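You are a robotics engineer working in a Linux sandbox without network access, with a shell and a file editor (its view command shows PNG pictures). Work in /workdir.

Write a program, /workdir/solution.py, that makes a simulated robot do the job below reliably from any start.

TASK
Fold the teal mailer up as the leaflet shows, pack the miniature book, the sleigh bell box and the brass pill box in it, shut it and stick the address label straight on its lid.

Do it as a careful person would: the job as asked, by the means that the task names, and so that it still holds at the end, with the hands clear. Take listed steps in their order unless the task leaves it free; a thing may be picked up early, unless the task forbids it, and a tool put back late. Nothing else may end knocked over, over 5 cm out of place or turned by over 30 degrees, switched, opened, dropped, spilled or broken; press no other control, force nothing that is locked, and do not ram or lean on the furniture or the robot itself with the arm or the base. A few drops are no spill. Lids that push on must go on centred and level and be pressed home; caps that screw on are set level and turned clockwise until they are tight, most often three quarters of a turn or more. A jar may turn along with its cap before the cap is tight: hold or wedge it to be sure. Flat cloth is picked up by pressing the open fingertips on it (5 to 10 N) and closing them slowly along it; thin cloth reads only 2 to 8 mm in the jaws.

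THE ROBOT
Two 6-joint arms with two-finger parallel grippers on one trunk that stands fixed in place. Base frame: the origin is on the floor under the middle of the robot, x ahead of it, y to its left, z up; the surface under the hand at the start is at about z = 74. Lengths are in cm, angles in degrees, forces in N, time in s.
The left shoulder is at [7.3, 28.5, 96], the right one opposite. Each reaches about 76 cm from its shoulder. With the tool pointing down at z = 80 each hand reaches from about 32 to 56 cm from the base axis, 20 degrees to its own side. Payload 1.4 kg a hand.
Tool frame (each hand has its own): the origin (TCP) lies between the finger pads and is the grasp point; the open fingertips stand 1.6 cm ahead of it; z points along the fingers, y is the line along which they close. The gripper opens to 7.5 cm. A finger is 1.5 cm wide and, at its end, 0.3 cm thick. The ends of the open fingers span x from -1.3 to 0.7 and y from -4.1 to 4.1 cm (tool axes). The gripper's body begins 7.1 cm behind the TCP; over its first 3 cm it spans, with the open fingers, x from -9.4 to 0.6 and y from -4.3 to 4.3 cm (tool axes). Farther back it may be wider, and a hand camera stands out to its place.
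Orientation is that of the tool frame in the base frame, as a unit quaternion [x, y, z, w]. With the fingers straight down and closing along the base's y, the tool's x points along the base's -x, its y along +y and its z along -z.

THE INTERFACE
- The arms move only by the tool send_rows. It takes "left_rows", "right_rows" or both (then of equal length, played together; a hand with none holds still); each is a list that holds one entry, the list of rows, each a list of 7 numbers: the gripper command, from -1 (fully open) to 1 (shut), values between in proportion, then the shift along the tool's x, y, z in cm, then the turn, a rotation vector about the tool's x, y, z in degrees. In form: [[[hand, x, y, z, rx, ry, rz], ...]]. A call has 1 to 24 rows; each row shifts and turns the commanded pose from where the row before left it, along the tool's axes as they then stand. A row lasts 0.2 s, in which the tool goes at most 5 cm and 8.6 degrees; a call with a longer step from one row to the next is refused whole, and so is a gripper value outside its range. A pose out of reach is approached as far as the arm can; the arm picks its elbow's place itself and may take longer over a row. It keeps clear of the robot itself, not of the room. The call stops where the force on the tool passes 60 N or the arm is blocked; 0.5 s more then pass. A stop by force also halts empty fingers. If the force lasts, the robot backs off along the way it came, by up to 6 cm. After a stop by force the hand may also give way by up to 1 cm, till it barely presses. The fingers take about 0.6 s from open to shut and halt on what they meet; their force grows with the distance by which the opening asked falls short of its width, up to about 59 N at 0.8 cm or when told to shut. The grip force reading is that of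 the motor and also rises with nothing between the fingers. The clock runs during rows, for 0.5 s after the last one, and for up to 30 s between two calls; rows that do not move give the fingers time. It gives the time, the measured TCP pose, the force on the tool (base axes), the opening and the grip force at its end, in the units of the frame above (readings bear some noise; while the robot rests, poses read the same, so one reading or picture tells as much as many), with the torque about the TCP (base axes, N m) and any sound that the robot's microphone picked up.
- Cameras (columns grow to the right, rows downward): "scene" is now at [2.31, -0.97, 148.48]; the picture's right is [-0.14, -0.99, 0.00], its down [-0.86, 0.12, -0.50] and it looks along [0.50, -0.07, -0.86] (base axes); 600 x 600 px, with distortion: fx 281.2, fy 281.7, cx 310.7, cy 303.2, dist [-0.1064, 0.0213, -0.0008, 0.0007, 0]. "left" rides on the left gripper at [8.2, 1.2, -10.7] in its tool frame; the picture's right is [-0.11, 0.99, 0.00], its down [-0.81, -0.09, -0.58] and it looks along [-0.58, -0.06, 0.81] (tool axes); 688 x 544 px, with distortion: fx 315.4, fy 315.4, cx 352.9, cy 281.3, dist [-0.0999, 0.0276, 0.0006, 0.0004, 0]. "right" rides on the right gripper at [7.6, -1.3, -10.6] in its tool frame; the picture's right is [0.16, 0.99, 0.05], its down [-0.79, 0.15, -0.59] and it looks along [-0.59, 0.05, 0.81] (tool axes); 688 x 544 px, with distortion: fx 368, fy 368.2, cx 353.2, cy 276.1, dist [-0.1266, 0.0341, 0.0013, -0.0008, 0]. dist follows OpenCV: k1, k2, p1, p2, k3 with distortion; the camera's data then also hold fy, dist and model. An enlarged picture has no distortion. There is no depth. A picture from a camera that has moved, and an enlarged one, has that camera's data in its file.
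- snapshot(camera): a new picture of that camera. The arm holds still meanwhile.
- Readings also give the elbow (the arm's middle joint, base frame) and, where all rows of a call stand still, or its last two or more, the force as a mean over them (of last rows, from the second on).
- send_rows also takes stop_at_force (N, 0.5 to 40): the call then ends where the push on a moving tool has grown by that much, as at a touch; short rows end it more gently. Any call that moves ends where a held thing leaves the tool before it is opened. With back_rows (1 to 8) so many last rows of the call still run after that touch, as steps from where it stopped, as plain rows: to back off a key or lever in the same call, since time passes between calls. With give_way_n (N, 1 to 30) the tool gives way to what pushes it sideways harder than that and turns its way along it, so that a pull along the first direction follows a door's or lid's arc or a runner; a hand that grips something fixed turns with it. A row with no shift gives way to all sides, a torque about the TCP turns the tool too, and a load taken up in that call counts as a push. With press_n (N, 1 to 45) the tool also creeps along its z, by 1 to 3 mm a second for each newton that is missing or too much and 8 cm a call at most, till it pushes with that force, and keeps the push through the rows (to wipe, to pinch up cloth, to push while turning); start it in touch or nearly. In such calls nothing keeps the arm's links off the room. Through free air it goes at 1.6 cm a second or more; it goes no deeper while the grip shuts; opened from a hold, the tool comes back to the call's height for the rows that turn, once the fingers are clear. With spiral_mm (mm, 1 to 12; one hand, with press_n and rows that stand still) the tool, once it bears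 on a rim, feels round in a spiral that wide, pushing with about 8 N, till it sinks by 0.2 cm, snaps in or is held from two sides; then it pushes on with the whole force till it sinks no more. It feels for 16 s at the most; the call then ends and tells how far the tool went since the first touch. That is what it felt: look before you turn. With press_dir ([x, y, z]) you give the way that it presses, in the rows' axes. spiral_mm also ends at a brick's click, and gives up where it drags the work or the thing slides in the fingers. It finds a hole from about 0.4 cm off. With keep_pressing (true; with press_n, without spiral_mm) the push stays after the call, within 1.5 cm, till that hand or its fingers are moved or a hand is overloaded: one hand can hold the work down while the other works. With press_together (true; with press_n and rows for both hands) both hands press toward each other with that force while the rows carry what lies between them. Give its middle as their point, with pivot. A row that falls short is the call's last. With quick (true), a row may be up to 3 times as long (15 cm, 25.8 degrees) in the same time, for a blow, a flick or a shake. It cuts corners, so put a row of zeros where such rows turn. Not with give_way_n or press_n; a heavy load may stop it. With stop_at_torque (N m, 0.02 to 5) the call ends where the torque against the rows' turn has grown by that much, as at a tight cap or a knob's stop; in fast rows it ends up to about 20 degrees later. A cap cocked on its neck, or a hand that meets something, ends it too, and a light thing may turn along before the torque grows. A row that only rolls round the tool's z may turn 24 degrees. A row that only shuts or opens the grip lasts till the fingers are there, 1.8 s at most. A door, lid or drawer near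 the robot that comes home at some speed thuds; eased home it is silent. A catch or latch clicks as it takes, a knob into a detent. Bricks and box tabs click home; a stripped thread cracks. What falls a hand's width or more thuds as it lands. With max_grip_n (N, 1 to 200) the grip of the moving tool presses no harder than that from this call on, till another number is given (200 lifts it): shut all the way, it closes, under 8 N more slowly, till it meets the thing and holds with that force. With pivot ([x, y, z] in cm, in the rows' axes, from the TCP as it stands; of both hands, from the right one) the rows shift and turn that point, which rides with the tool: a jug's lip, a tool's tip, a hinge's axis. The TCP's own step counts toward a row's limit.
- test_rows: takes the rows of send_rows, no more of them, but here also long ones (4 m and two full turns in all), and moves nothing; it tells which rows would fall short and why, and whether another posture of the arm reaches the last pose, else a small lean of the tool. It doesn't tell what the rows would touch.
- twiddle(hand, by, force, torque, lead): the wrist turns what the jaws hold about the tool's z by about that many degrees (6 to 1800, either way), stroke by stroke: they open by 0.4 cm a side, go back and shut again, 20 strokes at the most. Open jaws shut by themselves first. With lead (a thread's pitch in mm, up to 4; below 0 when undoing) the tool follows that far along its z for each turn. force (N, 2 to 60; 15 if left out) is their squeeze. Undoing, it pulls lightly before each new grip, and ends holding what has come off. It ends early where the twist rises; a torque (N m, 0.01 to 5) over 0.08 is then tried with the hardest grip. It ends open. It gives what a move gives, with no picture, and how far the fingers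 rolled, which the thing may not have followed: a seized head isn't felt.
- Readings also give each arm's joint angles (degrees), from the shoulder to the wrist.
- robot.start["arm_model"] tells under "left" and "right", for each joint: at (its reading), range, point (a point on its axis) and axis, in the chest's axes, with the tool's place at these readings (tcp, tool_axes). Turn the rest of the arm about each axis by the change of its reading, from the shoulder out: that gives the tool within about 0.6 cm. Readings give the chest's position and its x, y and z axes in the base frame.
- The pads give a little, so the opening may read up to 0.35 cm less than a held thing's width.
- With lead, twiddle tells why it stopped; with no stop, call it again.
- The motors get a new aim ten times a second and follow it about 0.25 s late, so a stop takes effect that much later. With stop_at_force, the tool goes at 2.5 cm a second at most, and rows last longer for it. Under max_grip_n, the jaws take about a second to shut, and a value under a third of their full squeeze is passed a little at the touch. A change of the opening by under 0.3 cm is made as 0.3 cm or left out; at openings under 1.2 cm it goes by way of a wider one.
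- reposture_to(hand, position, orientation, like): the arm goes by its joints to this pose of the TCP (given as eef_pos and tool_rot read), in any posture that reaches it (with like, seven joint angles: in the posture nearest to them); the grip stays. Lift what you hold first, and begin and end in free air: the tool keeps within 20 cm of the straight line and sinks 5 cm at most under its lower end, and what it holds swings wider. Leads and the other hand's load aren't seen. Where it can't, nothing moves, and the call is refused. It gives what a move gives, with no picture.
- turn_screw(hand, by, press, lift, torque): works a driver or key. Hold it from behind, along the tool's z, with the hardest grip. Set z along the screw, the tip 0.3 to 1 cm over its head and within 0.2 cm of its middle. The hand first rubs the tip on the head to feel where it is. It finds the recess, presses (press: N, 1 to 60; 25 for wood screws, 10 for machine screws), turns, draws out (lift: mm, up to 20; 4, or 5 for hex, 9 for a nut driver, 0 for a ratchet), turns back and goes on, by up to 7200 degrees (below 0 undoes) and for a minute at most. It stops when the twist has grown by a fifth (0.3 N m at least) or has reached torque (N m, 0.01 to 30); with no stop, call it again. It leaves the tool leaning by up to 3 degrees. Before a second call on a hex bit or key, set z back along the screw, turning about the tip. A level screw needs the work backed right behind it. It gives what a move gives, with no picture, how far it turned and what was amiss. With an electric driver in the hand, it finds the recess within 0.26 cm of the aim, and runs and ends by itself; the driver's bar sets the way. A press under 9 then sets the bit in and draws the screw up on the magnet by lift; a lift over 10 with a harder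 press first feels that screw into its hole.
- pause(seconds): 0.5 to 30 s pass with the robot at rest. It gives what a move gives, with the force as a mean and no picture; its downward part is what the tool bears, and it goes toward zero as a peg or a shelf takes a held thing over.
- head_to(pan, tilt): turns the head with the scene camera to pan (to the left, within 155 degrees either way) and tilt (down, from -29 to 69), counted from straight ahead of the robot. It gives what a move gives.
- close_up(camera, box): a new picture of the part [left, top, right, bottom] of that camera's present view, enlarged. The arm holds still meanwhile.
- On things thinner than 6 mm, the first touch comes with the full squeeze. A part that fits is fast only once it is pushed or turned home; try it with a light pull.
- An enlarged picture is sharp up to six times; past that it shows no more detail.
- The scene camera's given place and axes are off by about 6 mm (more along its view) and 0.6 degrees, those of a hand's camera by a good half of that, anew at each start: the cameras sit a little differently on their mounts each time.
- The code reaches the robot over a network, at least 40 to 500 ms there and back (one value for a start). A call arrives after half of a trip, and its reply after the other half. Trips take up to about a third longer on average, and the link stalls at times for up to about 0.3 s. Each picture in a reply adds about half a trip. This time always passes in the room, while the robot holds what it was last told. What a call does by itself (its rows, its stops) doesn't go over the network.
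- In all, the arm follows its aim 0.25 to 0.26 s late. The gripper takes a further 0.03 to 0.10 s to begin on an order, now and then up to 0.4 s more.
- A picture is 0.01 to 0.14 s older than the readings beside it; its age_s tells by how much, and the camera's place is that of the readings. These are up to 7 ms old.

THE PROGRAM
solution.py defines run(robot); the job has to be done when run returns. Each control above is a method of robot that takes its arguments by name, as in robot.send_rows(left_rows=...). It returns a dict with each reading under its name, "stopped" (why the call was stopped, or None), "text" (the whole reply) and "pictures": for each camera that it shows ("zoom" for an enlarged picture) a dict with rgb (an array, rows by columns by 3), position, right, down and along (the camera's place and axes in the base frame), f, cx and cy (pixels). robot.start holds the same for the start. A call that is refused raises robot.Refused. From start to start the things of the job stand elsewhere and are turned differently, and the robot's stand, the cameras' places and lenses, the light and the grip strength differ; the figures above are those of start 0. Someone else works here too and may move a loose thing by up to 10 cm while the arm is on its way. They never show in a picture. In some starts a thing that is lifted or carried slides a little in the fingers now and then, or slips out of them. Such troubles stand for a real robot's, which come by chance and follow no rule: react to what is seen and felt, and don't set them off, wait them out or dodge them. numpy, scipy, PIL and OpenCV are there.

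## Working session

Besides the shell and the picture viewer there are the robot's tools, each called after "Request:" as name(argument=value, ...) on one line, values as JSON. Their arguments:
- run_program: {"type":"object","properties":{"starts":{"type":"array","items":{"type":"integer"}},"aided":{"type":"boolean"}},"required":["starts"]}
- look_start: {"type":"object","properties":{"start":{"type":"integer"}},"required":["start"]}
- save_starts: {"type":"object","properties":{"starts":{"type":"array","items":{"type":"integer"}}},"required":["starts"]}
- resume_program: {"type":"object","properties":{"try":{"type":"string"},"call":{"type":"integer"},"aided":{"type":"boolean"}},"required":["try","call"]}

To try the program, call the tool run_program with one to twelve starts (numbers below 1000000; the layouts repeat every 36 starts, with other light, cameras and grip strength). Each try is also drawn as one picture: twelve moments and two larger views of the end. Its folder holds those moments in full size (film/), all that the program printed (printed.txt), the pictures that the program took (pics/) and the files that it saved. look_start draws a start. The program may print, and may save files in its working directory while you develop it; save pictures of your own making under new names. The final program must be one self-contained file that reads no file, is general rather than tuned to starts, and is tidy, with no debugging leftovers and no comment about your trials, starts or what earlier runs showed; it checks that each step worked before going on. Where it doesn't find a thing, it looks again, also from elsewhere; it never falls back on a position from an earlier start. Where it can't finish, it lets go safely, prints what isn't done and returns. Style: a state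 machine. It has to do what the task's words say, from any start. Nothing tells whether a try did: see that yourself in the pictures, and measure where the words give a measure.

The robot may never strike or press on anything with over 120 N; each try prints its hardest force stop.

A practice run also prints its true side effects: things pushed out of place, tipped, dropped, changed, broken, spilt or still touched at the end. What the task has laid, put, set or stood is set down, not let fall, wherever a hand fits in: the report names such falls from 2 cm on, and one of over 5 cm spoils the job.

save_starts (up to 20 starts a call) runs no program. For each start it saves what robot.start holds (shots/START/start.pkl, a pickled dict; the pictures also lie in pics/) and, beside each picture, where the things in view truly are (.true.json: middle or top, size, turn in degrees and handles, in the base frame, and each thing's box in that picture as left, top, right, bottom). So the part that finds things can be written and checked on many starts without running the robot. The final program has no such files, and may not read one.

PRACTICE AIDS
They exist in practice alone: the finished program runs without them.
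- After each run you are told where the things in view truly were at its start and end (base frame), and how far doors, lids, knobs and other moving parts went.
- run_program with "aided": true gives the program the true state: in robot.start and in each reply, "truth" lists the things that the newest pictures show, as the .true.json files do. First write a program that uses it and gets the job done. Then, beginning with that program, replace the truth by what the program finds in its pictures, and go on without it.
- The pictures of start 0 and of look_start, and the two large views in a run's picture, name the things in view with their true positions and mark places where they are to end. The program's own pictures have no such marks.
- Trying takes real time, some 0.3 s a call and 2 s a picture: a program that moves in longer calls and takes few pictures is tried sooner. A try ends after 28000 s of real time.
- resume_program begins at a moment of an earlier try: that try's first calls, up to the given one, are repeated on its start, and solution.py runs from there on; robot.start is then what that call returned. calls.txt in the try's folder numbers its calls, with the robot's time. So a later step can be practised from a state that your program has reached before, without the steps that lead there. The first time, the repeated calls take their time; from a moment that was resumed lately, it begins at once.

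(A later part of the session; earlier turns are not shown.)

```bash
cd /workdir; ./ls_ 115; wc -l src/*.py
```

```text
== runs/115_start0
[331] TEXT [heard: click, click]
[412] STATE roll the left side over 1
[455] STATE roll the left side over 2
[473] TROUBLE [second_side:1609, roll_side:1585] a side wall does not roll over
[501] STATE bend the left side up 1
[522] STATE bend the left side up 2
[551] STATE bend the left side up 3
[569] END cpu 48.82
== runs/115_start1
[377] STATE roll the right side over 1
[428] STATE roll the right side over 2
[479] STATE roll the right side over 3
[527] END cpu 49.33
== runs/115_start10
[31] TEXT ["left hand out of reach, row 5 (row 5: the arm would meet the robots body; short by 0.3 cm and 2.0 degrees)"]
[31] TROUBLE [calibrate:1063, swing:956, follow:473] a move was cut short (out of reach)
[36] STATE calibrate the left arm 1
[58] TEXT ["left hand out of reach, row 5 (row 5: the arm would meet the robots body; short by 0.3 cm and 2.0 degrees)"]
[58] TROUBLE [calibrate:1063, swing:956, follow:473] a move was cut short (out of reach)
[63] STATE calibrate the left arm 2
[85] TEXT ["left hand out of reach, row 5 (row 5: the arm would meet the robots body; short by 0.4 cm and 2.0 degrees)"]
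[85] TROUBLE [calibrate:1063, swing:956, follow:473] a move was cut short (out of reach)
[90] STATE calibrate the left arm 3
[112] TEXT ["left hand out of reach, row 5 (row 5: the arm would meet the robots body; short by 0.4 cm and 2.0 degrees)"]
[112] TROUBLE [calibrate:1063, swing:956, follow:473] a move was cut short (out of reach)
[118] END cpu 8.72
== runs/115_start11
[361] TEXT [heard: click, click]
[443] STATE roll the left side over 1
[465] TEXT [heard: click, click]
[551] TROUBLE [pack:1765, stow:1751] the book slipped from the fingers
[555] STATE pack the book 1
[697] STATE shut the lid 1
[724] STATE shut the lid 2
[751] STATE shut the lid 3
[780] END cpu 56.5
== runs/115_start13
[318] TEXT [heard: click, click]
[398] STATE roll the left side over 1
[441] STATE roll the left side over 2
[465] TEXT [heard: click, click]
[700] TROUBLE [peel_label:1998] the label does not show in the hands camera
[704] STATE peel the label 1
[710] TROUBLE [peel_label:1998] the label does not show in the hands camera
[714] STATE peel the label 2
[720] TROUBLE [peel_label:1998] the label does not show in the hands camera
[724] STATE peel the label 3
[730] TROUBLE [peel_label:1998] the label does not show in the hands camera
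[735] END cpu 56.4
== runs/115_start16
[407] STATE roll the right side over 1
[453] STATE roll the right side over 2
[504] STATE roll the right side over 3
[552] END cpu 48.25
== runs/115_start19
[331] TEXT [stopped in row 9 (right hand): the held thing left the tool; the commanded pose is now the measured one]
[346] TEXT [heard: click, click]
[397] TEXT [stopped in row 9 (left hand): the held thing left the tool; the commanded pose is now the measured one]
[412] TEXT [heard: click, click]
[495] TROUBLE [pack:1765, pick:1729] the book is not in the fingers
[499] STATE pack the book 1
[679] TROUBLE [peel_label:2016] the label is still on its feeder
[683] STATE peel the label 1
[687] TEXT [heard: thud]
[698] TROUBLE [peel_label:2016] the label is still on its feeder
[702] STATE peel the label 2
[717] TROUBLE [peel_label:2016] the label is still on its feeder
[721] STATE peel the label 3
[736] TROUBLE [peel_label:2016] the label is still on its feeder
[741] END cpu 55.6
== runs/115_start21
[355] TEXT [heard: click, click]
[413] TEXT [heard: click, click]
[493] TEXT [stopped in row 5 (right hand): the held thing left the tool; the commanded pose is now the measured one]
[493] TROUBLE [pack:1765, pick:1729] the book is not in the fingers
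[498] STATE pack the book 1
[711] END cpu 53.85
== runs/115_start25
[64] TEXT ["right hand out of reach, row 7 (row 7: the arm would meet the robots body; short by 1.0 cm and 5.0 degrees)"]
[64] TROUBLE [calibrate:1063, swing:956, follow:473] a move was cut short (out of reach)
[69] STATE calibrate the right arm 1
[91] TEXT ["right hand out of reach, row 7 (row 7: the arm would meet the robots body; short by 0.7 cm and 4.0 degrees)"]
[91] TROUBLE [calibrate:1063, swing:956, follow:473] a move was cut short (out of reach)
[96] STATE calibrate the right arm 2
[118] TEXT ["right hand out of reach, row 7 (row 7: the arm would meet the robots body; short by 0.8 cm and 4.0 degrees)"]
[118] TROUBLE [calibrate:1063, swing:956, follow:473] a move was cut short (out of reach)
[123] STATE calibrate the right arm 3
[145] TEXT ["right hand out of reach, row 7 (row 7: the arm would meet the robots body; short by 0.7 cm and 4.0 degrees)"]
[145] TROUBLE [calibrate:1063, swing:956, follow:473] a move was cut short (out of reach)
[151] END cpu 9.91
== runs/115_start27
[325] TROUBLE [first_side:1604, roll_side:1585] a side wall does not roll over
[326] TEXT [stopped in row 16 (right hand): the force on the tool passed its limit at 60 N (the readings are from after the stop); the commanded pose is now the measured 
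[329] TEXT [left hand out of reach, row 6 (row 6: joint 6 at its end (1 is at the shoulder); short by 1.4 cm and 3.0 degrees)]
[346] STATE roll the right side over 1
[371] TROUBLE [first_side:1604, roll_side:1585] a side wall does not roll over
[389] STATE roll the right side over 2
[414] TROUBLE [first_side:1604, roll_side:1585] a side wall does not roll over
[432] STATE roll the right side over 3
[457] TROUBLE [first_side:1604, roll_side:1585] a side wall does not roll over
[463] END cpu 42.65
== runs/115_start31
[278] way left 0.91 [-7. 0. 8.] [-7. 0. 8.]
[349] TEXT [heard: click, click]
[411] TEXT [heard: click, click]
[686] END cpu 51.74
== runs/115_start5
[355] STATE roll the right side over 1
[406] STATE roll the right side over 2
[466] STATE roll the right side over 3
[514] END cpu 46.73
    46 src/a_base.py
    50 src/b_arm.py
   113 src/c_model.py
   299 src/d_rig.py
   382 src/e_vision.py
   181 src/f_job.py
   231 src/g_0hand.py
   356 src/g_fold.py
   111 src/h_pack.py
   143 src/i_lid.py
   155 src/j_label.py
    86 src/k_main.py
    12 src/y_try.py
    71 src/z_dev.py
  2236 total
```

```bash
cd /workdir; cat src/g_0hand.py
```

```text
def sided(side, outward, back, heading=90.0):
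    """A hand's orientation in the mailer's frame, given for the right hand and mirrored for the left."""
    return hand((side * outward, back), 90 + side * (heading - 90))


def pointing(wrist, bulge):
    """The orientation with the wrist in one direction from the fingertips and the bulge toward another."""
    z = -unit(wrist)
    x = -unit(bulge - z * (z @ bulge))
    return np.c_[x, np.cross(z, x), z]


def fingertip(R, toward, opening):
    """The inner corner of the finger that lies farther along a direction."""
    return TIP + np.sign(R[:, 1] @ toward) * opening / 2 * Y


class Crease:
    """Places and directions about one panel's crease, in the mailer's frame."""

    def __init__(self, name, angles, along):
        parent, point, outward, _ = PANELS[name]
        place = folded(angles)[parent]
        self.centre = apply(place, np.array([*point, CARD / 2]) + along * np.abs(np.cross(outward, Z)))
        self.flat, self.up = place[:3, :3] @ outward, place[:3, 2]

    def out(self, angle):
        return polar(1, angle) @ [self.flat, self.up]

    def at(self, angle, radius, lift=0.0):
        return self.centre + radius * self.out(angle) + lift * self.out(angle + 90)


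def flipped(room):
    return [(-x, *rest) for x, *rest in room]


# Free space that the hands need beside the mailer, as balls (x, y, z, radius) in its frame.
ROOM_FOR_BACK = [(-25, y, 4, 1.5) for y in (-5, 4)] + [(-34, 0, 10.4, 2.8), (-32, -3, 18, 5), (23, 7, 4.5, 2.6)]
ROOM_FOR_EARS = [(-24, y, 7, 4) for y in (-14, -6, 6)] + [(-25, 16, 9, 5), (-27, 16, 15, 5)]
ROOM_FOR_FLAP = [(26, y, 1, 1.2) for y in (-2, 2)] + [(32, y, 7, 3.7) for y in (-12, -6, 0, 8)]
ROOM_FOR_PACKING = [(19, y, 1, 3) for y in (-6, 0, 6, 12)]
ROOM_FOR_LID = [(-27, y, 12.5, 3) for y in (2, 8, 14)] + [(-16, y, 3, 3) for y in (-6, 0, 6)]
# Nooks in the blank's edge that take a fingertip: x, y, z and the direction in which each opens.
NOOKS = {s: [(s * x, y, 0, 90 + s * (way - 90)) for x, y, way in
             ((15.7, -6.85, -45), (11.2, 12.65, 22), (15.7, 6.85, 45), (9.5, 23.5, 37))] for s in (-1, 1)}
NOOK_PAIRS = [(NOOKS[-1][1], NOOKS[1][1])] + [(NOOKS[s][0], other) for s in (-1, 1) for other in NOOKS[-s][1:]]


class Handling(Bench):
    """Ways to hold the mailer and to move it about."""

    def station(self, point, R, opening=None, push=(0, 0, 0), spot=TIP):
        """A station that is given in the mailer's frame."""
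        return Station(self.mailer.T @ tip_at(point, R, spot), opening, self.mailer.T[:3, :3] @ push)

    def pin(self, arm, point, R, opening=0.0, force=26.0):
        """Presses the mailer onto the table with a hand's fingertips."""
        point = np.array([*point, CARD][:3])
        R = max((turn(X, -lean) @ R for lean in range(0, 16, 3)),
                key=lambda R: min(arm.camera_room(self.station(point, R, push=-force * Z)), 1.2))
        for _ in range(3):
            place = self.mailer.T
            self.swing({arm: self.station(point + 6 * Z - 4 * R[:, 2], R, opening)})
            self.look(slide=1.0)
            if apart(place, self.mailer.T)[0] < 1.5:
                break
        self.sight(arm)
        self.rig.move({arm: [self.station(point + 1.5 * Z, R)]})
        self.rig.move({arm: [self.station(point - 0.5 * Z, R)]}, 3)
        for load in (8, force):
            self.feel(f'pin before {load}', arm)
            self.rig.move({arm: [self.station(point - 0.65 * Z, R, push=-load * Z)]}, 4)
            if apart(arm.pose() @ pose(p=TIP), arm.aim @ pose(p=TIP))[0] > 2.2:
                raise Trouble("the fingertips slip off the mailer")
        self.feel('pinned', arm)

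    def withdraw(self, *sides):
        """Takes hands to rest one after the other, first lifting one that pins the mailer."""
        for arm in map(self.arms.get, sides):
            if arm.push[2] < 0:
                self.rig.move({arm: [pose(p=shift) @ arm.aim for shift in (0.6 * Z, 2 * Z, 7 * Z - 4 * arm.aim[:3, 2])]})
            self.rest(arm)

    def shut(self, arm, stations, force, speed=10.0):
        """Shuts a hand along stations with a limited force; gives the opening once the fingers stand still."""
        self.rig.move({arm: stations + stations[-1:] * 4}, speed, max_grip_n=force)
        for _ in range(4):
            before = arm.opening
            self.rig.move({arm: stations[-1:] * 3})
            log('shut', before, arm.opening)
            if before - arm.opening < 0.06:
                break
        return arm.opening

    def work(self, arm, stations, speed):
        """Moves one hand while the other, which pins the mailer, leans against half of its push."""
        other = self.arms[-arm.side]
        braces = [Station(other.aim, None, np.r_[-0.5 * np.asarray(push)[:2], other.push[2]]) for _, _, push in stations]
        self.rig.move({arm: stations, other: braces}, speed)

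    def steer(self, arm, stations, speed, most=5.0):
        """Works along stations, adding to each one's push most of what held the hand short of the last."""
        extra = np.zeros(3)
        for T, opening, push in stations:
            self.work(arm, [Station(T, opening, push + extra)], speed)
            self.peek(f'steer {(arm.pose() - arm.aim)[:3, 3].round(1)}', arm)
            extra = np.clip(extra + 0.7 * (arm.pushing() - arm.push), -most, most)

    def clearance(self, room):
        """A function that tells for a place by how much the mailer and the room beside it run into things."""
        places = np.array([*folded(self.mailer.angles).values()])
        rim = [(*apply(places[k], point), 1.8) for point, k in zip(RIM[::5], RIM_PANEL[::5]) if math.hypot(*point[:2]) > 10]
        balls = np.array(rim + list(room))
        weights = np.repeat([2.0, 1.0], [len(rim), len(room)])
        pillars = [(Boxes([(frame, np.vstack([corners + 99 * Z, corners - 99 * Z]))]),
                    apply(frame, corners)[:, 2].max() - self.table) for frame, corners in self.fixtures.values()]

        def crowding(T):
            overlap = weights * np.max([np.minimum(balls[:, 3] - pillar.gaps(apply(T, balls[:, :3])), 4 * (top + balls[:, 3] - balls[:, 2]))
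                              for pillar, top in pillars], axis=0)
            return sum(part.max(initial=0) ** 2 for part in (overlap[balls[:, 0] > 0], overlap[balls[:, 0] <= 0]))

        return crowding

    def best_place(self, ideal, room, yaws=(0,)):
        """The place near an ideal one that leaves the most room."""
        crowding = self.clearance(room)

        def shifted(x, y, yaw):
            return twist([x, y, 0, 0, 0, yaw], ideal[:3, 3]) @ ideal

        return shifted(*min(product(range(0, 4), range(-20, 23), yaws),
                            key=lambda move: crowding(shifted(*move)) + np.square(np.divide(move, (3, 18, 6))).sum()))

    def plan_drag(self, goal, pairs):
        """Chooses a pair of holds, and for each hand the most upright orientation that has room."""
        places = [self.mailer.T, goal]
        obstacles, halfway = [self.obstacles(place=place) for place in places], between(*places, 0.5)

        def hooks(arm, hold, line):
            swivel = math.degrees(math.atan2(*(apply(halfway, hold[:3]) - arm.kinematics.base)[1::-1]))
            for heading, lean in product(range(-90, 91, 30), (-12, 0, 8, 16, 24, 32)):
                R = turn(Z, swivel) @ hand((-lean, 0), heading)
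                merit = min(1.5, np.linalg.norm(line) / 2 - np.abs(unit(line) @ R) @ (10.7, 4, 0))
                if merit > 0:
                    merit = min(merit, *(arm.room(tip_at(apply(place, hold[:3] + lift * Z), R), around)
                                         for place, around in zip(places, obstacles) for lift in (0, 5)))
                    yield merit - 0.03 * abs(lean) - 0.2 * abs(unit(line) @ R[:, 0]), (hold, R)

        plans = []
        for rank, pair in enumerate(pairs):
            holds = sorted(np.array(pair), key=lambda hold: -apply(halfway, hold[:3])[1])
            line = halfway[:3, :3] @ (holds[0] - holds[1])[:3]
            if unit(line)[1] > 0.55:
                merits, chosen = zip(*(max(hooks(arm, hold, line), key=lambda found: found[0])
                                       for arm, hold in zip(self.arms.values(), holds)))
                plans.append((min(merits) + unit(line)[1] - 0.3 * (rank > 0), dict(zip(self.arms.values(), chosen))))
        if not plans:
            raise Trouble("the mailer offers no hold for both hands")
        log('plan', *[(round(float(m), 1), *[(*h[:2].tolist(), round(math.degrees(math.acos(-R[2, 2] * .999999)))) for h, R in p.values()]) for m, p in sorted(plans, key=lambda p: -p[0])[:1]])
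        return max(plans, key=lambda plan: plan[0])[1]

    def drag(self, goal, pairs, squeeze=0.0):
        """Slides the mailer to a place between both hands' fingertips, which skim the table without rubbing on it."""
        start, hooks = self.mailer.T, self.plan_drag(goal, pairs)
        lifts = dict.fromkeys(hooks, 0.0)

        def on(arm, share, out=0.0, lift=0.0, down=0.0):
            (hold, R), T = hooks[arm], between(start, goal, share)
            outward, lowest = T[:3, :3] @ turn(Z, hold[3]) @ X, TIP - np.clip(3 * R[2], -1, 1) * (0.4, 0.2, 0)
            return Station(tip_at(apply(T, hold[:3]) + out * outward + (lift + lifts[arm]) * Z, R, lowest),
                           0.0, -down * Z - squeeze * (out == 0) * outward)

        def both(steps, speed):
            self.rig.move({arm: [on(arm, *step) for step in steps] for arm in hooks}, speed)

        self.swing({arm: on(arm, 0, 1.5, 6) for arm in hooks})
        both([(0, 1.5, 1.2)], 10)
        both([(0, 1.5, 0), (0, 1.5, -0.4, 1.0)], 2)
        levels = {arm: arm.pose()[2, 3] + 0.05 for arm in hooks}
        lifts.update({arm: levels[arm] - on(arm, 0).pose[2, 3] for arm in hooks})
        log('touch', np.array([*lifts.values()]))
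        travel = 0.1 + max(apart(on(arm, 0).pose, on(arm, 1).pose)[0] for arm in hooks)
        shares = np.linspace(0, 1 + 0.3 / travel, math.ceil(travel / 1.5) + 1)
        for step in [(0, 1.5), *zip(shares), (shares[-1],)]:
            both([step], 3)
            log('skim', *[np.r_[(arm.pose() - arm.aim)[:2, 3], arm.pose()[2, 3] - levels[arm], lifts[arm]] for arm in hooks])
            for arm in hooks:
                height = arm.pose()[2, 3] - levels[arm]
                if np.linalg.norm((arm.aim - arm.pose())[:2, 3]) > 0.7:
                    lifts[arm] += 0.1
                    levels[arm] += max(height, 0)
                elif height > 0.13:
                    lifts[arm] -= height - 0.07
        both([(1, 0.6), (1, 1.0, 1.0)], 3)
        both([(1, 1.5, 7)], 12)
        self.mailer.T = goal
        self.rest(*hooks)
        self.look(slide=3)
        log('dragged', goal[:2, 3], rotvec(goal)[2], truth_text())

    def work_place(self, nearest, span, room):
        """A place nearby, within a span from right to left if it can be, where the mailer faces the robot."""
        self.look()
        x, y = np.clip(apply(self.mailer.T, 5 * Y)[:2] - (5, 0), (nearest, span[0]), (43, span[1]))
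        goal = self.best_place(pose(turn(Z, -90), (x, y, self.table)), room, range(-9, 10, 3))
        log('goal', goal[:2, 3], rotvec(goal)[2])
        return goal

    def lies_at(self, goal, slack=1.0):
        return np.divide(apart(self.mailer.T, goal), (1.3, 3.5)).max() < slack

    def place_blank(self):
        """Turns the blank to face the robot, stroke by stroke, and slides it to where it has room."""
        if self.mailer.angles["front"] > 60:
            return self.slide_box((-3, 5), ROOM_FOR_BACK)
        goal, slack = self.work_place(39.5, (-3, 5), ROOM_FOR_BACK), 1.0
        for _ in range(8):
            if self.lies_at(goal, slack):
                return True
            step, askew = goal, apart(self.mailer.T, goal)[1]
            if askew > 40:
                middle = pose(p=5 * Y)
                step = self.best_place(between(self.mailer.T @ middle, goal @ middle, 1 / math.ceil(askew / 40)) @ inv(middle), [])
            elif self.lies_at(goal, 4):
                slack += 0.5
            self.drag(step, NOOK_PAIRS)
        return False
```

```bash
cd /workdir; cat src/g_fold.py
```

```text
class Folding(Handling):
    """The steps that turn the blank into an open box."""

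    def pry_wing(self, thrust):
        """Bends the lid's right wing up by the friction of a fingertip on its edge, easing the thrust as it rises."""
        arm, crease, R = self.rig.right, Crease(("wing", 1), {}, 19.6), turn(Y, 8) @ hand((0, -28), 78)
        spot, angle = fingertip(R, X, 5.5), max(self.mailer.angles["wing", 1], 0)

        def edge(out, up, inward=0.0, down=0.0):
            return self.station(crease.at(0, WING + out, up - CARD), R, 5.5, -inward * X - down * Z, spot)

        def lifted(a, out=0.0, inward=0.0, up=0.0):
            return self.station(hinge + (WING + out) * crease.out(a), R, 5.5, up * crease.out(a + 90) - inward * crease.out(a), spot)

        def fingertip_now():
            return apply(inv(self.mailer.T) @ arm.pose(), spot)

        self.swing({arm: edge(1.0, 4.0)})
        self.work(arm, [edge(0.9, 0.45), edge(0.8, 0, 0, 1)], 3)
        self.work(arm, [edge(-0.2, 0, 2.5, down) for down in (1, 1, 1, 2)], 1.5)
        self.work(arm, [edge(-0.2, 0, thrust - 1, down) for down in (3.5, 3.5, 2, 1)], 3)
        self.feel('pushed', arm)
        hinge, up = fingertip_now() - WING * crease.out(angle), 0.5
        for _ in range(18):
            self.work(arm, [lifted(angle + 4, 0, np.interp(angle, (14, 26), (thrust, 5.5)), up)] * 2, 3)
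            chord = fingertip_now() - hinge
            self.feel(f'up {up:.1f} {angle:.0f}', arm)
            if abs(np.linalg.norm(chord) - WING) > 0.8:
                break
            before, angle = angle, math.degrees(math.atan2(chord[2], chord[0]))
            up += 0.6 * (angle - before < 6)
            if angle > 44:
                break
        self.peek(f'pry {angle:.0f}', arm)
        self.work(arm, [edge(-0.8, 3.0, 1.5), edge(0.7, 3.6), edge(1.0, 6.0)], 4)

    def lift_wing(self):
        """Leaves the lid's right wing raised far enough for the fingers to take hold of it."""
        wing = ("wing", 1)
        self.look({"front": (0, 100), "back": (0, 100), wing: (-10, 110)})
        if self.mailer.angles["back"] < 10 and self.mailer.angles[wing] < 15:
            self.pin(self.rig.left, (-5, 17), hand((-25, -28), 75))
            for thrust in (9.5, 11.0, 12.0, 12.0):
                self.pry_wing(thrust if self.mailer.angles[wing] < 4 else 5.5)
                self.look({wing: (0, 110)}, arms=[self.rig.right])
                if self.mailer.angles[wing] >= 15:
                    break
            self.withdraw(-1)
        return self.mailer.angles["back"] >= 10 or self.mailer.angles[wing] >= 15

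    def on_wing(self, back, depth=2.3, opening=0.0, push=0.0, tip=0.0):
        """The right hand's station on the lid's wing, with the blank tipped up about its front crease."""
        wing, skew = (np.interp(back + tip, (0, 30, 60, 90, 115, 140), row)
                      for row in ((29, 27, 20, 10, -2, -16), (-15, -12, -2, 10, 17, 22)))
        places = folded({"back": back, "lid": 3 * push, ("wing", 1): wing + tip / 10})
        R = places["wing", 1][:3, :3] @ pointing(turn(Z, skew) @ X, Y)
        point = apply(places["wing", 1], (14.05 - depth, 18.6, CARD / 2))
        R = max((turn(Z, -swerve) @ R for swerve in range(0, 25, 3)),
                key=lambda R: min(self.rig.right.joints_for(self.station(point, R).pose)[1], 8))
        tipped = about(-HALF_WIDE * Y, X, tip)
        return self.station(apply(tipped, point), tipped[:3, :3] @ R, opening, push * (tipped @ places["lid"])[:3, 2])

    def pinch_wing(self, back):
        arm, wing = self.rig.right, ("wing", 1)
        slope = max(np.interp(back, (0, 60), (30, 12)), self.mailer.angles[wing] - 12)
        R = turn(X, back) @ turn(Y, -slope) @ pointing(turn(Z, np.interp(back, (20, 90), (-15, 10))) @ X, Y)
        edge = Crease(wing, self.mailer.angles, 18.1).at(self.mailer.angles[wing], WING, -0.55 - 0.8 * (back > 10))

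        def near(depth, opening):
            return self.station(edge + depth * R[:, 2], R, opening, spot=fingertip(R, turn(X, back) @ -Z, opening))

        self.swing({arm: near(-3, 3.0)})
        self.work(arm, [near(-1, 3.0), near(2.2, 3.0)], 3)
        if self.shut(arm, [near(2.2, 1.2), self.on_wing(back)], 18, 2) < 0.1:
            raise Trouble("the fingers miss the lid's wing")

    def release_wing(self, back):
        self.rig.move({self.rig.right: [self.on_wing(back, opening=2.5)] * 4 + [self.on_wing(back, -3, 2.5)]}, 6, max_grip_n=200)

    def crease_front(self):
        """Pins the front wall and tips the rest of the blank up by the wing, which leaves the wall a little raised."""
        arm = self.rig.right
        if self.mailer.angles["front"] < 14:
            self.pin(self.rig.left, (-3, -7.8), hand((-22, -10), 30), force=22)
            self.pinch_wing(0)
            top = 42 + 4 * self.attempt
            self.work(arm, [self.on_wing(7 * share, push=1.3 * share, tip=tip)
                            for share, tip in ((0.5, 6), (1, 14), (1, 24), (1, 33), (1, top))], 5)
            self.peek('tipped', arm)
            self.rig.wait(3)
            self.work(arm, [self.on_wing(3, tip=30), self.on_wing(0, tip=20)], 5)
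            self.withdraw(-1)
            self.rig.move({arm: [self.on_wing(0, tip=tip) for tip in (10, 0)]}, 5)
            self.release_wing(0)
            self.withdraw(1)
            self.look({"front": (0, 60), ("wing", 1): (15, 40)}, 3)
        return self.mailer.angles["front"] >= 12

    def raise_front(self):
        arm, start = self.rig.right, self.mailer.angles["front"]
        crease, R = Crease("front", {}, 2.5), hand((20, -16), 180)

        def on(a, gap=0.0, push=0.0):
            shaft, overlap = max(a, 74), np.interp(a, (70, 130), (2.1, 1.1))
            point = crease.at(a, 6.24) - overlap * crease.out(shaft) - 0.35 * crease.out(shaft + 90) - gap * Y
            return self.station(np.r_[point[:2], max(point[2], 0.3)], R, 0.0, push * crease.out(max(a + 90, 140)))

        if start <= 68:
            self.pin(self.rig.left, (1, 4.5), hand((-40, -3), 75), force=24)
            self.swing({arm: raised(on(start, 1.5), 4)})
            self.work(arm, [on(start, 1.2), on(start)], 4)
            self.work(arm, [on(a, push=5.5 + 0.5 * self.attempt) for a in np.linspace(start + 3, 141, 11)], 3)
            self.peek('over', arm)
            self.rig.wait(15)
            self.work(arm, [on(a) for a in range(140, 59, -20)] + [backed(on(60), 5)], 6)
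            self.withdraw(1, -1)
            self.look({"front": (0, 110)})
        return self.mailer.angles["front"] > 68

    def raise_back(self):
        arm, back = self.rig.right, max(self.mailer.angles["back"], 0)
        self.pin(self.rig.left, (-4, -1), hand((-25, -22), 85))
        self.pinch_wing(back)
        self.work(arm, [self.on_wing(max(angle, back), push=2.6) for angle in (8, 20, 30, 45, 60, 78)], 5)
        self.peek(78, arm)
        self.work(arm, [self.on_wing(60, push=1), self.on_wing(max(42, back))], 5)
        self.mailer.angles.update({"back": max(42, back), ("wing", 1): 19})
        self.withdraw(-1)
        self.pin(self.rig.left, (-21.8, -0.6), hand((-17, 0), 0), OPEN, 30)
        self.work(arm, [self.on_wing(max(angle, back), push=2.3) for angle in (55, 70, 85, 100, 115, 128, 139)], 5)
        self.peek(139, arm)
        self.rig.wait(12)
        self.work(arm, [self.on_wing(angle) for angle in (130, 115, 100, 85)], 6)
        self.release_wing(85)
        self.mailer.angles["back"] = 78
        self.withdraw(1, -1)
        self.look({"front": (50, 110), "back": (0, 110), ("wing", 1): (-20, 40)}, 3)
        return self.mailer.angles["back"] > 64

    def push_ear(self, ear, over):
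        """Swings an ear to an angle, holds it there and lets it spring back."""
        (kind, s), arm, start = ear, self.arms[ear[1]], self.mailer.angles[ear]
        front = kind == "front ear"
        crease = Crease(ear, self.mailer.angles, -7.0 if front else 7.0)
        fixtures = Boxes(self.fixtures.values())

        def leaning(back, angle, gap=0.0, force=0.0, beyond=0.0):
            leans = ((40, -12, 98), (55, -8, 120)) if front else ((35, back, 93), (50, -33, 53))
            R = sided(s, *(np.interp(angle, (0, 160), pair) for pair in zip(*leans)))
            radius = np.interp(angle, (0, 90, 150), (3.5, 3.8, 4.3)) + beyond
            return self.station(crease.at(angle, radius, -0.6 - gap), R, 0.0, force * crease.out(angle + 90))

        back = max((5, 0, -5, -10), key=lambda back: min(arm.room(leaning(back, start, 1.2).pose, fixtures), 2.5))
        on, gap = partial(leaning, back), 1.3 - 0.04 * back
        self.swing({arm: raised(on(start, gap, beyond=4), 3)})
        self.work(arm, [on(start, gap), on(start)], 6)
        self.work(arm, [on(angle, force=1.6) for angle in np.linspace(start + 12, over, 8)], 4)
        self.peek(f'ear {back}', arm)
        self.rig.wait(5)
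        self.work(arm, [on(angle) for angle in np.linspace(over - 15, 70, 4)] + [backed(on(70), 7)], 7)

    def fold_ears(self, s):
        ears = {("front ear", s): 156, ("back ear", s): 162}
        self.look(dict.fromkeys(ears, (-10, 130)))
        loose = [ear for ear in ears if self.mailer.angles[ear] < 84]
        if loose:
            self.slide_box((-7, 7), ROOM_FOR_EARS if s < 0 else flipped(ROOM_FOR_EARS))
            self.pin(self.arms[-s], (-2.5 * s, -1), sided(-s, 0, -25), 5.0)
            for ear in loose:
                self.push_ear(ear, ears[ear] + 3 * self.attempt)
                self.mailer.angles[ear] = 92
            self.withdraw(s, -s)
            self.look({"front": (40, 100), "back": (40, 100), **dict.fromkeys(ears, (0, 130))})
        return all(self.mailer.angles[ear] >= 84 - 2 * self.attempt for ear in ears)

    def behind_flap(self, s, angle, radius=10.3, force=0.0):
        """The shut fingertips' station on a circle about a side flap's lowest crease."""
        crease, R = Crease(("outer", s), {}, -0.3), sided(s, np.interp(angle, (20, 110), (38, 20)), -22)
        return self.station(crease.at(angle, radius), R, 0.0, force * crease.out(angle + 90))

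    def look_at_side(self, s):
        self.look({("outer", s): (0, 92), ("top", s): (0, 100), ("inner", s): (0, 110)})

    def raise_flap(self, s):
        """Tips the box up by its front wall, gets the other hand's fingertips under a side flap and bends that up."""
        arm, holder, on = self.arms[s], self.arms[-s], partial(self.behind_flap, s)
        self.look_at_side(s)
        if self.mailer.angles["outer", s] < 25:
            self.grip_front(-s)
            self.swing({arm: on(20, 16.5)})
            self.rig.move({holder: [self.on_front(-s, tip=4.5)] * 3, arm: [on(15, 15.5), on(3, 14.2), on(4, 12.0)]}, 4)
            self.peek('under', arm)
            self.rig.move({holder: [self.on_front(-s, tip=4.5), self.on_front(-s, down=6.0)],
                           arm: [on(12, 11.0, 0.5), on(25, force=1.5)]}, 3)
            self.work(arm, [on(angle, force=1.5) for angle in (35, 50, 65, 80, 92)], 4)
            self.peek('bent', arm)
            self.work(arm, [on(70), on(45), on(25, 15)], 8)
            self.release_front(-s)
            self.withdraw(s)
            self.look_at_side(s)
        return self.mailer.angles["outer", s] >= 25

    def press_ears(self, s):
        """Stands the front and back walls upright by pressing the fingers' flanks down on the two ears of one side."""
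        arm, walls, place = self.arms[s], ("front", "back"), self.mailer.T
        creases = [*walls, *((wall + " ear", s) for wall in walls)]

        def spots(angles, along):
            places = folded(dict(zip(creases, angles)))
            x, y = np.array([12.42, 11.76]) + along * np.array([2.48, -1.36])
            return [apply(places[ear], (s * x, way * y, CARD / 2)) for ear, way in zip(creases[2:], (-1, 1))]

        def on(angles, force=0.0, lift=0.0, shift=0.0):
            near, far = spots(angles, along)
            R = turn(np.cross(Y, unit(far - near)), math.degrees(1)) @ sided(s, 45, 0, 0)
            return self.station((near + far) / 2 + (shift, 0, lift - 0.025 * force), R, np.linalg.norm(far - near) - 0.25, -force * Z, FLANK)

        start, goal = np.array([self.mailer.angles[name] for name in creases]), np.array([88.0, 88.0, 91.0, 91.0])
        along = next((t for t in np.arange(0.3, 1, 0.02) if np.linalg.norm(np.subtract(*spots(start, t))) < 7.6), 1.0)
        force, shift = 17.0, 0.0
        self.swing({arm: on(start, lift=7)})
        self.rig.move({arm: [on(start, lift=1.0)]})
        self.rig.move({arm: [on(start + share * (goal - start), share * force) for share in np.linspace(0, 1, 9)]}, 2)
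        for tolerance in (3, 4, 5, 7):
            self.peek(f'pressed {force:.0f} {shift:.1f}', arm)
            self.look(dict.fromkeys(walls, (50, 100)), arms=self.arms.values())
            lack = 88 - np.array([self.mailer.angles[wall] for wall in walls])
            if apart(place, self.mailer.T)[0] > 0.8 or np.abs(lack).max() > 15:
                break
            if np.abs(lack).max() < tolerance:
                return
            goal[:2], force = np.minimum(goal[:2] + 0.7 * lack, 95), min(force + 1.2 * lack.mean(), 26)
            shift += (inv(place) @ (on(goal, force).pose - arm.pose()))[0, 3]
            self.rig.move({arm: [on(goal, force, shift=shift)] * 5}, 2)
        raise Trouble("the front and back walls do not stand upright")

    def roll_side(self, s):
        """Stands a side wall up and rolls its inner half over the ears, while the other hand holds the mailer."""
        arm, self.rig.clicks = self.arms[s], 0

        def rolling(angle, lean, gap=9.0):
            top, radius = min(angle - 12, 90), np.interp(angle, (62, 85, 102, 135, 150), (3.6, 2.4, 2.0, 3.0, 4.2))
            force = 13 / (radius + 0.3)
            roll = Crease(("inner", s), {("outer", s): 89, ("top", s): top}, -0.3)
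            point, R = roll.at(angle - top, radius, -0.15), sided(s, lean, -25)
            opening = min(OPEN, (HALF_LONG + CARD / 2 + gap - s * point[0]) / math.cos(math.radians(lean)))
            return self.station(point, R, opening, force * roll.out(angle - top + 90) * [angle < 90, 1, 1], fingertip(R, -s * X, opening))

        def gathering(angle, force=0.0):
            crease, R = Crease(("outer", s), {}, -0.3), sided(s, np.interp(angle, (40, 89), (45, 18)), -25)
            return self.station(crease.at(angle, 5.0, -0.2), R, OPEN, force * crease.out(angle + 90), fingertip(R, s * X, OPEN))

        def pinching(opening, lean, down=0.0):
            R = sided(s, -lean, -25)
            return self.station((10.1 * s, -0.3, 1.1), R, opening, 0.1 * lean * s * X - down * Z, fingertip(R, s * X, max(opening, 1.1)))

        def palming(lift, opening, force=0.0):
            return self.station((EAR_X * s, -3.3, 6.7 + lift - 0.02 * force), sided(s, 0, -46), opening, -force * Z, PALM)

        start = self.mailer.angles["outer", s]
        if self.mailer.angles["top", s] + self.mailer.angles["inner", s] > 70:
            self.swing({arm: raised(gathering(start - 25), 7)})
            self.work(arm, [gathering(start - 25), gathering(start - 5)], 6)
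            self.work(arm, [gathering(angle, 2.5) for angle in np.linspace(start + 5, 89, 4)], 3)
        else:
            self.swing({arm: self.behind_flap(s, start - 15, 13)})
            self.work(arm, [self.behind_flap(s, angle, force=force) for angle, force in np.linspace((start - 10, 0), (108, 1.2), 6)], 4)
            self.work(arm, [rolling(62, 20)], 1.5)
            self.work(arm, [rolling(75, 24), rolling(85, 27), rolling(85, 27, 0)], 3)
        self.peek('rolling', arm)
        self.work(arm, [rolling(102, 24, 0), rolling(118, 15, 0), rolling(135, 6, 0.1)], 2)
        self.peek('135', arm)
        self.work(arm, [rolling(150, 1, 0.2), *[pinching(3.6, 2, 2.5)] * 3], 2)
        self.peek('low', arm)
        for force in (22, 36, 60):
            self.rig.move({arm: [pinching(0.0, lean, 1) for lean in np.repeat([2, -5, 2], [6, 2, 4])]}, 1, max_grip_n=force)
            self.peek('squeezed', arm)
            if arm.opening < 1.15:
                break
        if not 0.6 < arm.opening < 1.15:
            raise Trouble("a side wall does not roll over")
        self.mailer.angles.update({"front": 89, "back": 90, ("outer", s): 90, ("top", s): 90, ("inner", s): 90,
                                   ("front ear", s): 90, ("back ear", s): 90})
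        self.rig.move({arm: [pinching(0.0, 2, 1)] * 4}, max_grip_n=10)
        self.rig.move({arm: [pinching(1.5, 2)] * 4 + [palming(1.0, 1.5)]}, 2)
        self.peek('leaned', arm)
        for force in (9, 14, 19):
            openings = [1.5] * 4 if self.rig.clicks >= 2 else np.repeat([1.5, 0.0, 1.9], [3, 7, 5])
            self.rig.move({arm: [palming(0, opening, force) for opening in openings]}, 2, PALM, max_grip_n=force + 6)
            self.peek(f'palm {force} {apply(inv(self.mailer.T) @ arm.pose(), PALM).round(1)}', arm)
            if self.rig.clicks >= 2:
                break
        self.rig.move({arm: [*[palming(0, 2.5, 3)] * 4, palming(2, 4), palming(8, 4)]}, 5, PALM, max_grip_n=200)
        self.withdraw(s, -s)

    def first_side(self):
        self.look({(ear, s): (70, 120) for ear in ("front ear", "back ear") for s in (-1, 1)})
        self.look({"front": (40, 100), "back": (40, 100)})
        self.press_ears(-1)
        self.roll_side(1)
        return self.seat(1)

    def second_side(self):
        self.pin(self.rig.right, (5.5, -0.5), sided(1, 10, -23))
        self.roll_side(-1)
        return self.seat(-1)

    def seat(self, s):
        """Presses a rolled wall down so that its tabs go through the floor; tells whether they hold."""
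        def top(along, z, force=0):
            return self.station((s * 9.25, along, z), sided(s, -3, -20, 180), 0.0, -force * Z)

        if self.rig.clicks < 2:
            self.look()
            self.swing({self.arms[s]: top(-0.3, 12)})
            self.rig.move({self.arms[s]: [top(-0.3, 7.4)]})
            self.rig.move({self.arms[s]: [top(-0.3, 6.5, 10)] * 3 + [top(-0.3, 6.1, 22)] * 5}, 2)
            self.rig.move({self.arms[s]: [top(-0.3, 6.7), top(-0.3, 11)]})
            self.withdraw(s)
            self.look_at_side(s)
        log('clicks', self.rig.clicks)
        angles = self.mailer.angles
        if self.rig.clicks < 2 and (angles["outer", s] < 82 or angles["top", s] + angles["inner", s] < 170):
            return False
        angles.update({("outer", s): 90, ("top", s): 93, ("inner", s): 86})
        return True

    def on_front(self, s, opening=0.0, height=3.4, tip=0.0, down=0.0):
        """A hand's station astride the front wall, with the box tipped toward that hand's side."""
        angle, tipped = min(self.mailer.angles["front"], 90), about(20 * s * X, s * Y, tip)
        R = tipped[:3, :3] @ turn(X, 90 - angle) @ sided(s, 20, 0, 180)
        return self.station(apply(tipped, Crease("front", {}, -1.8 * s).at(angle, height)), R, opening, -down * Z)

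    def grip_front(self, s):
        arm = self.arms[s]
        self.swing({arm: self.on_front(s, 4.5, 11)})
        self.rig.move({arm: [self.on_front(s, 4.5)]}, 6)
        if not 0.1 < self.shut(arm, [self.on_front(s)], 22) < 0.8:
            raise Trouble("the fingers miss the front wall")

    def release_front(self, s):
        self.rig.move({self.arms[s]: [self.on_front(s), *[self.on_front(s, 4.0)] * 5, self.on_front(s, 4.0, 11)]}, max_grip_n=200)
        self.withdraw(s)

    def slide_box(self, span, room):
        """Takes the box by its front wall and slides it, facing the robot, to where it has room."""
        goal = self.work_place(40.5, span, room)
        if not self.lies_at(goal, 1.2):
            self.grip_front(1)
            self.mailer.T = goal
            self.rig.move({self.rig.right: [self.on_front(1)] * 4}, 5)
            self.release_front(1)
            self.look()
        return self.lies_at(goal, 2)
```

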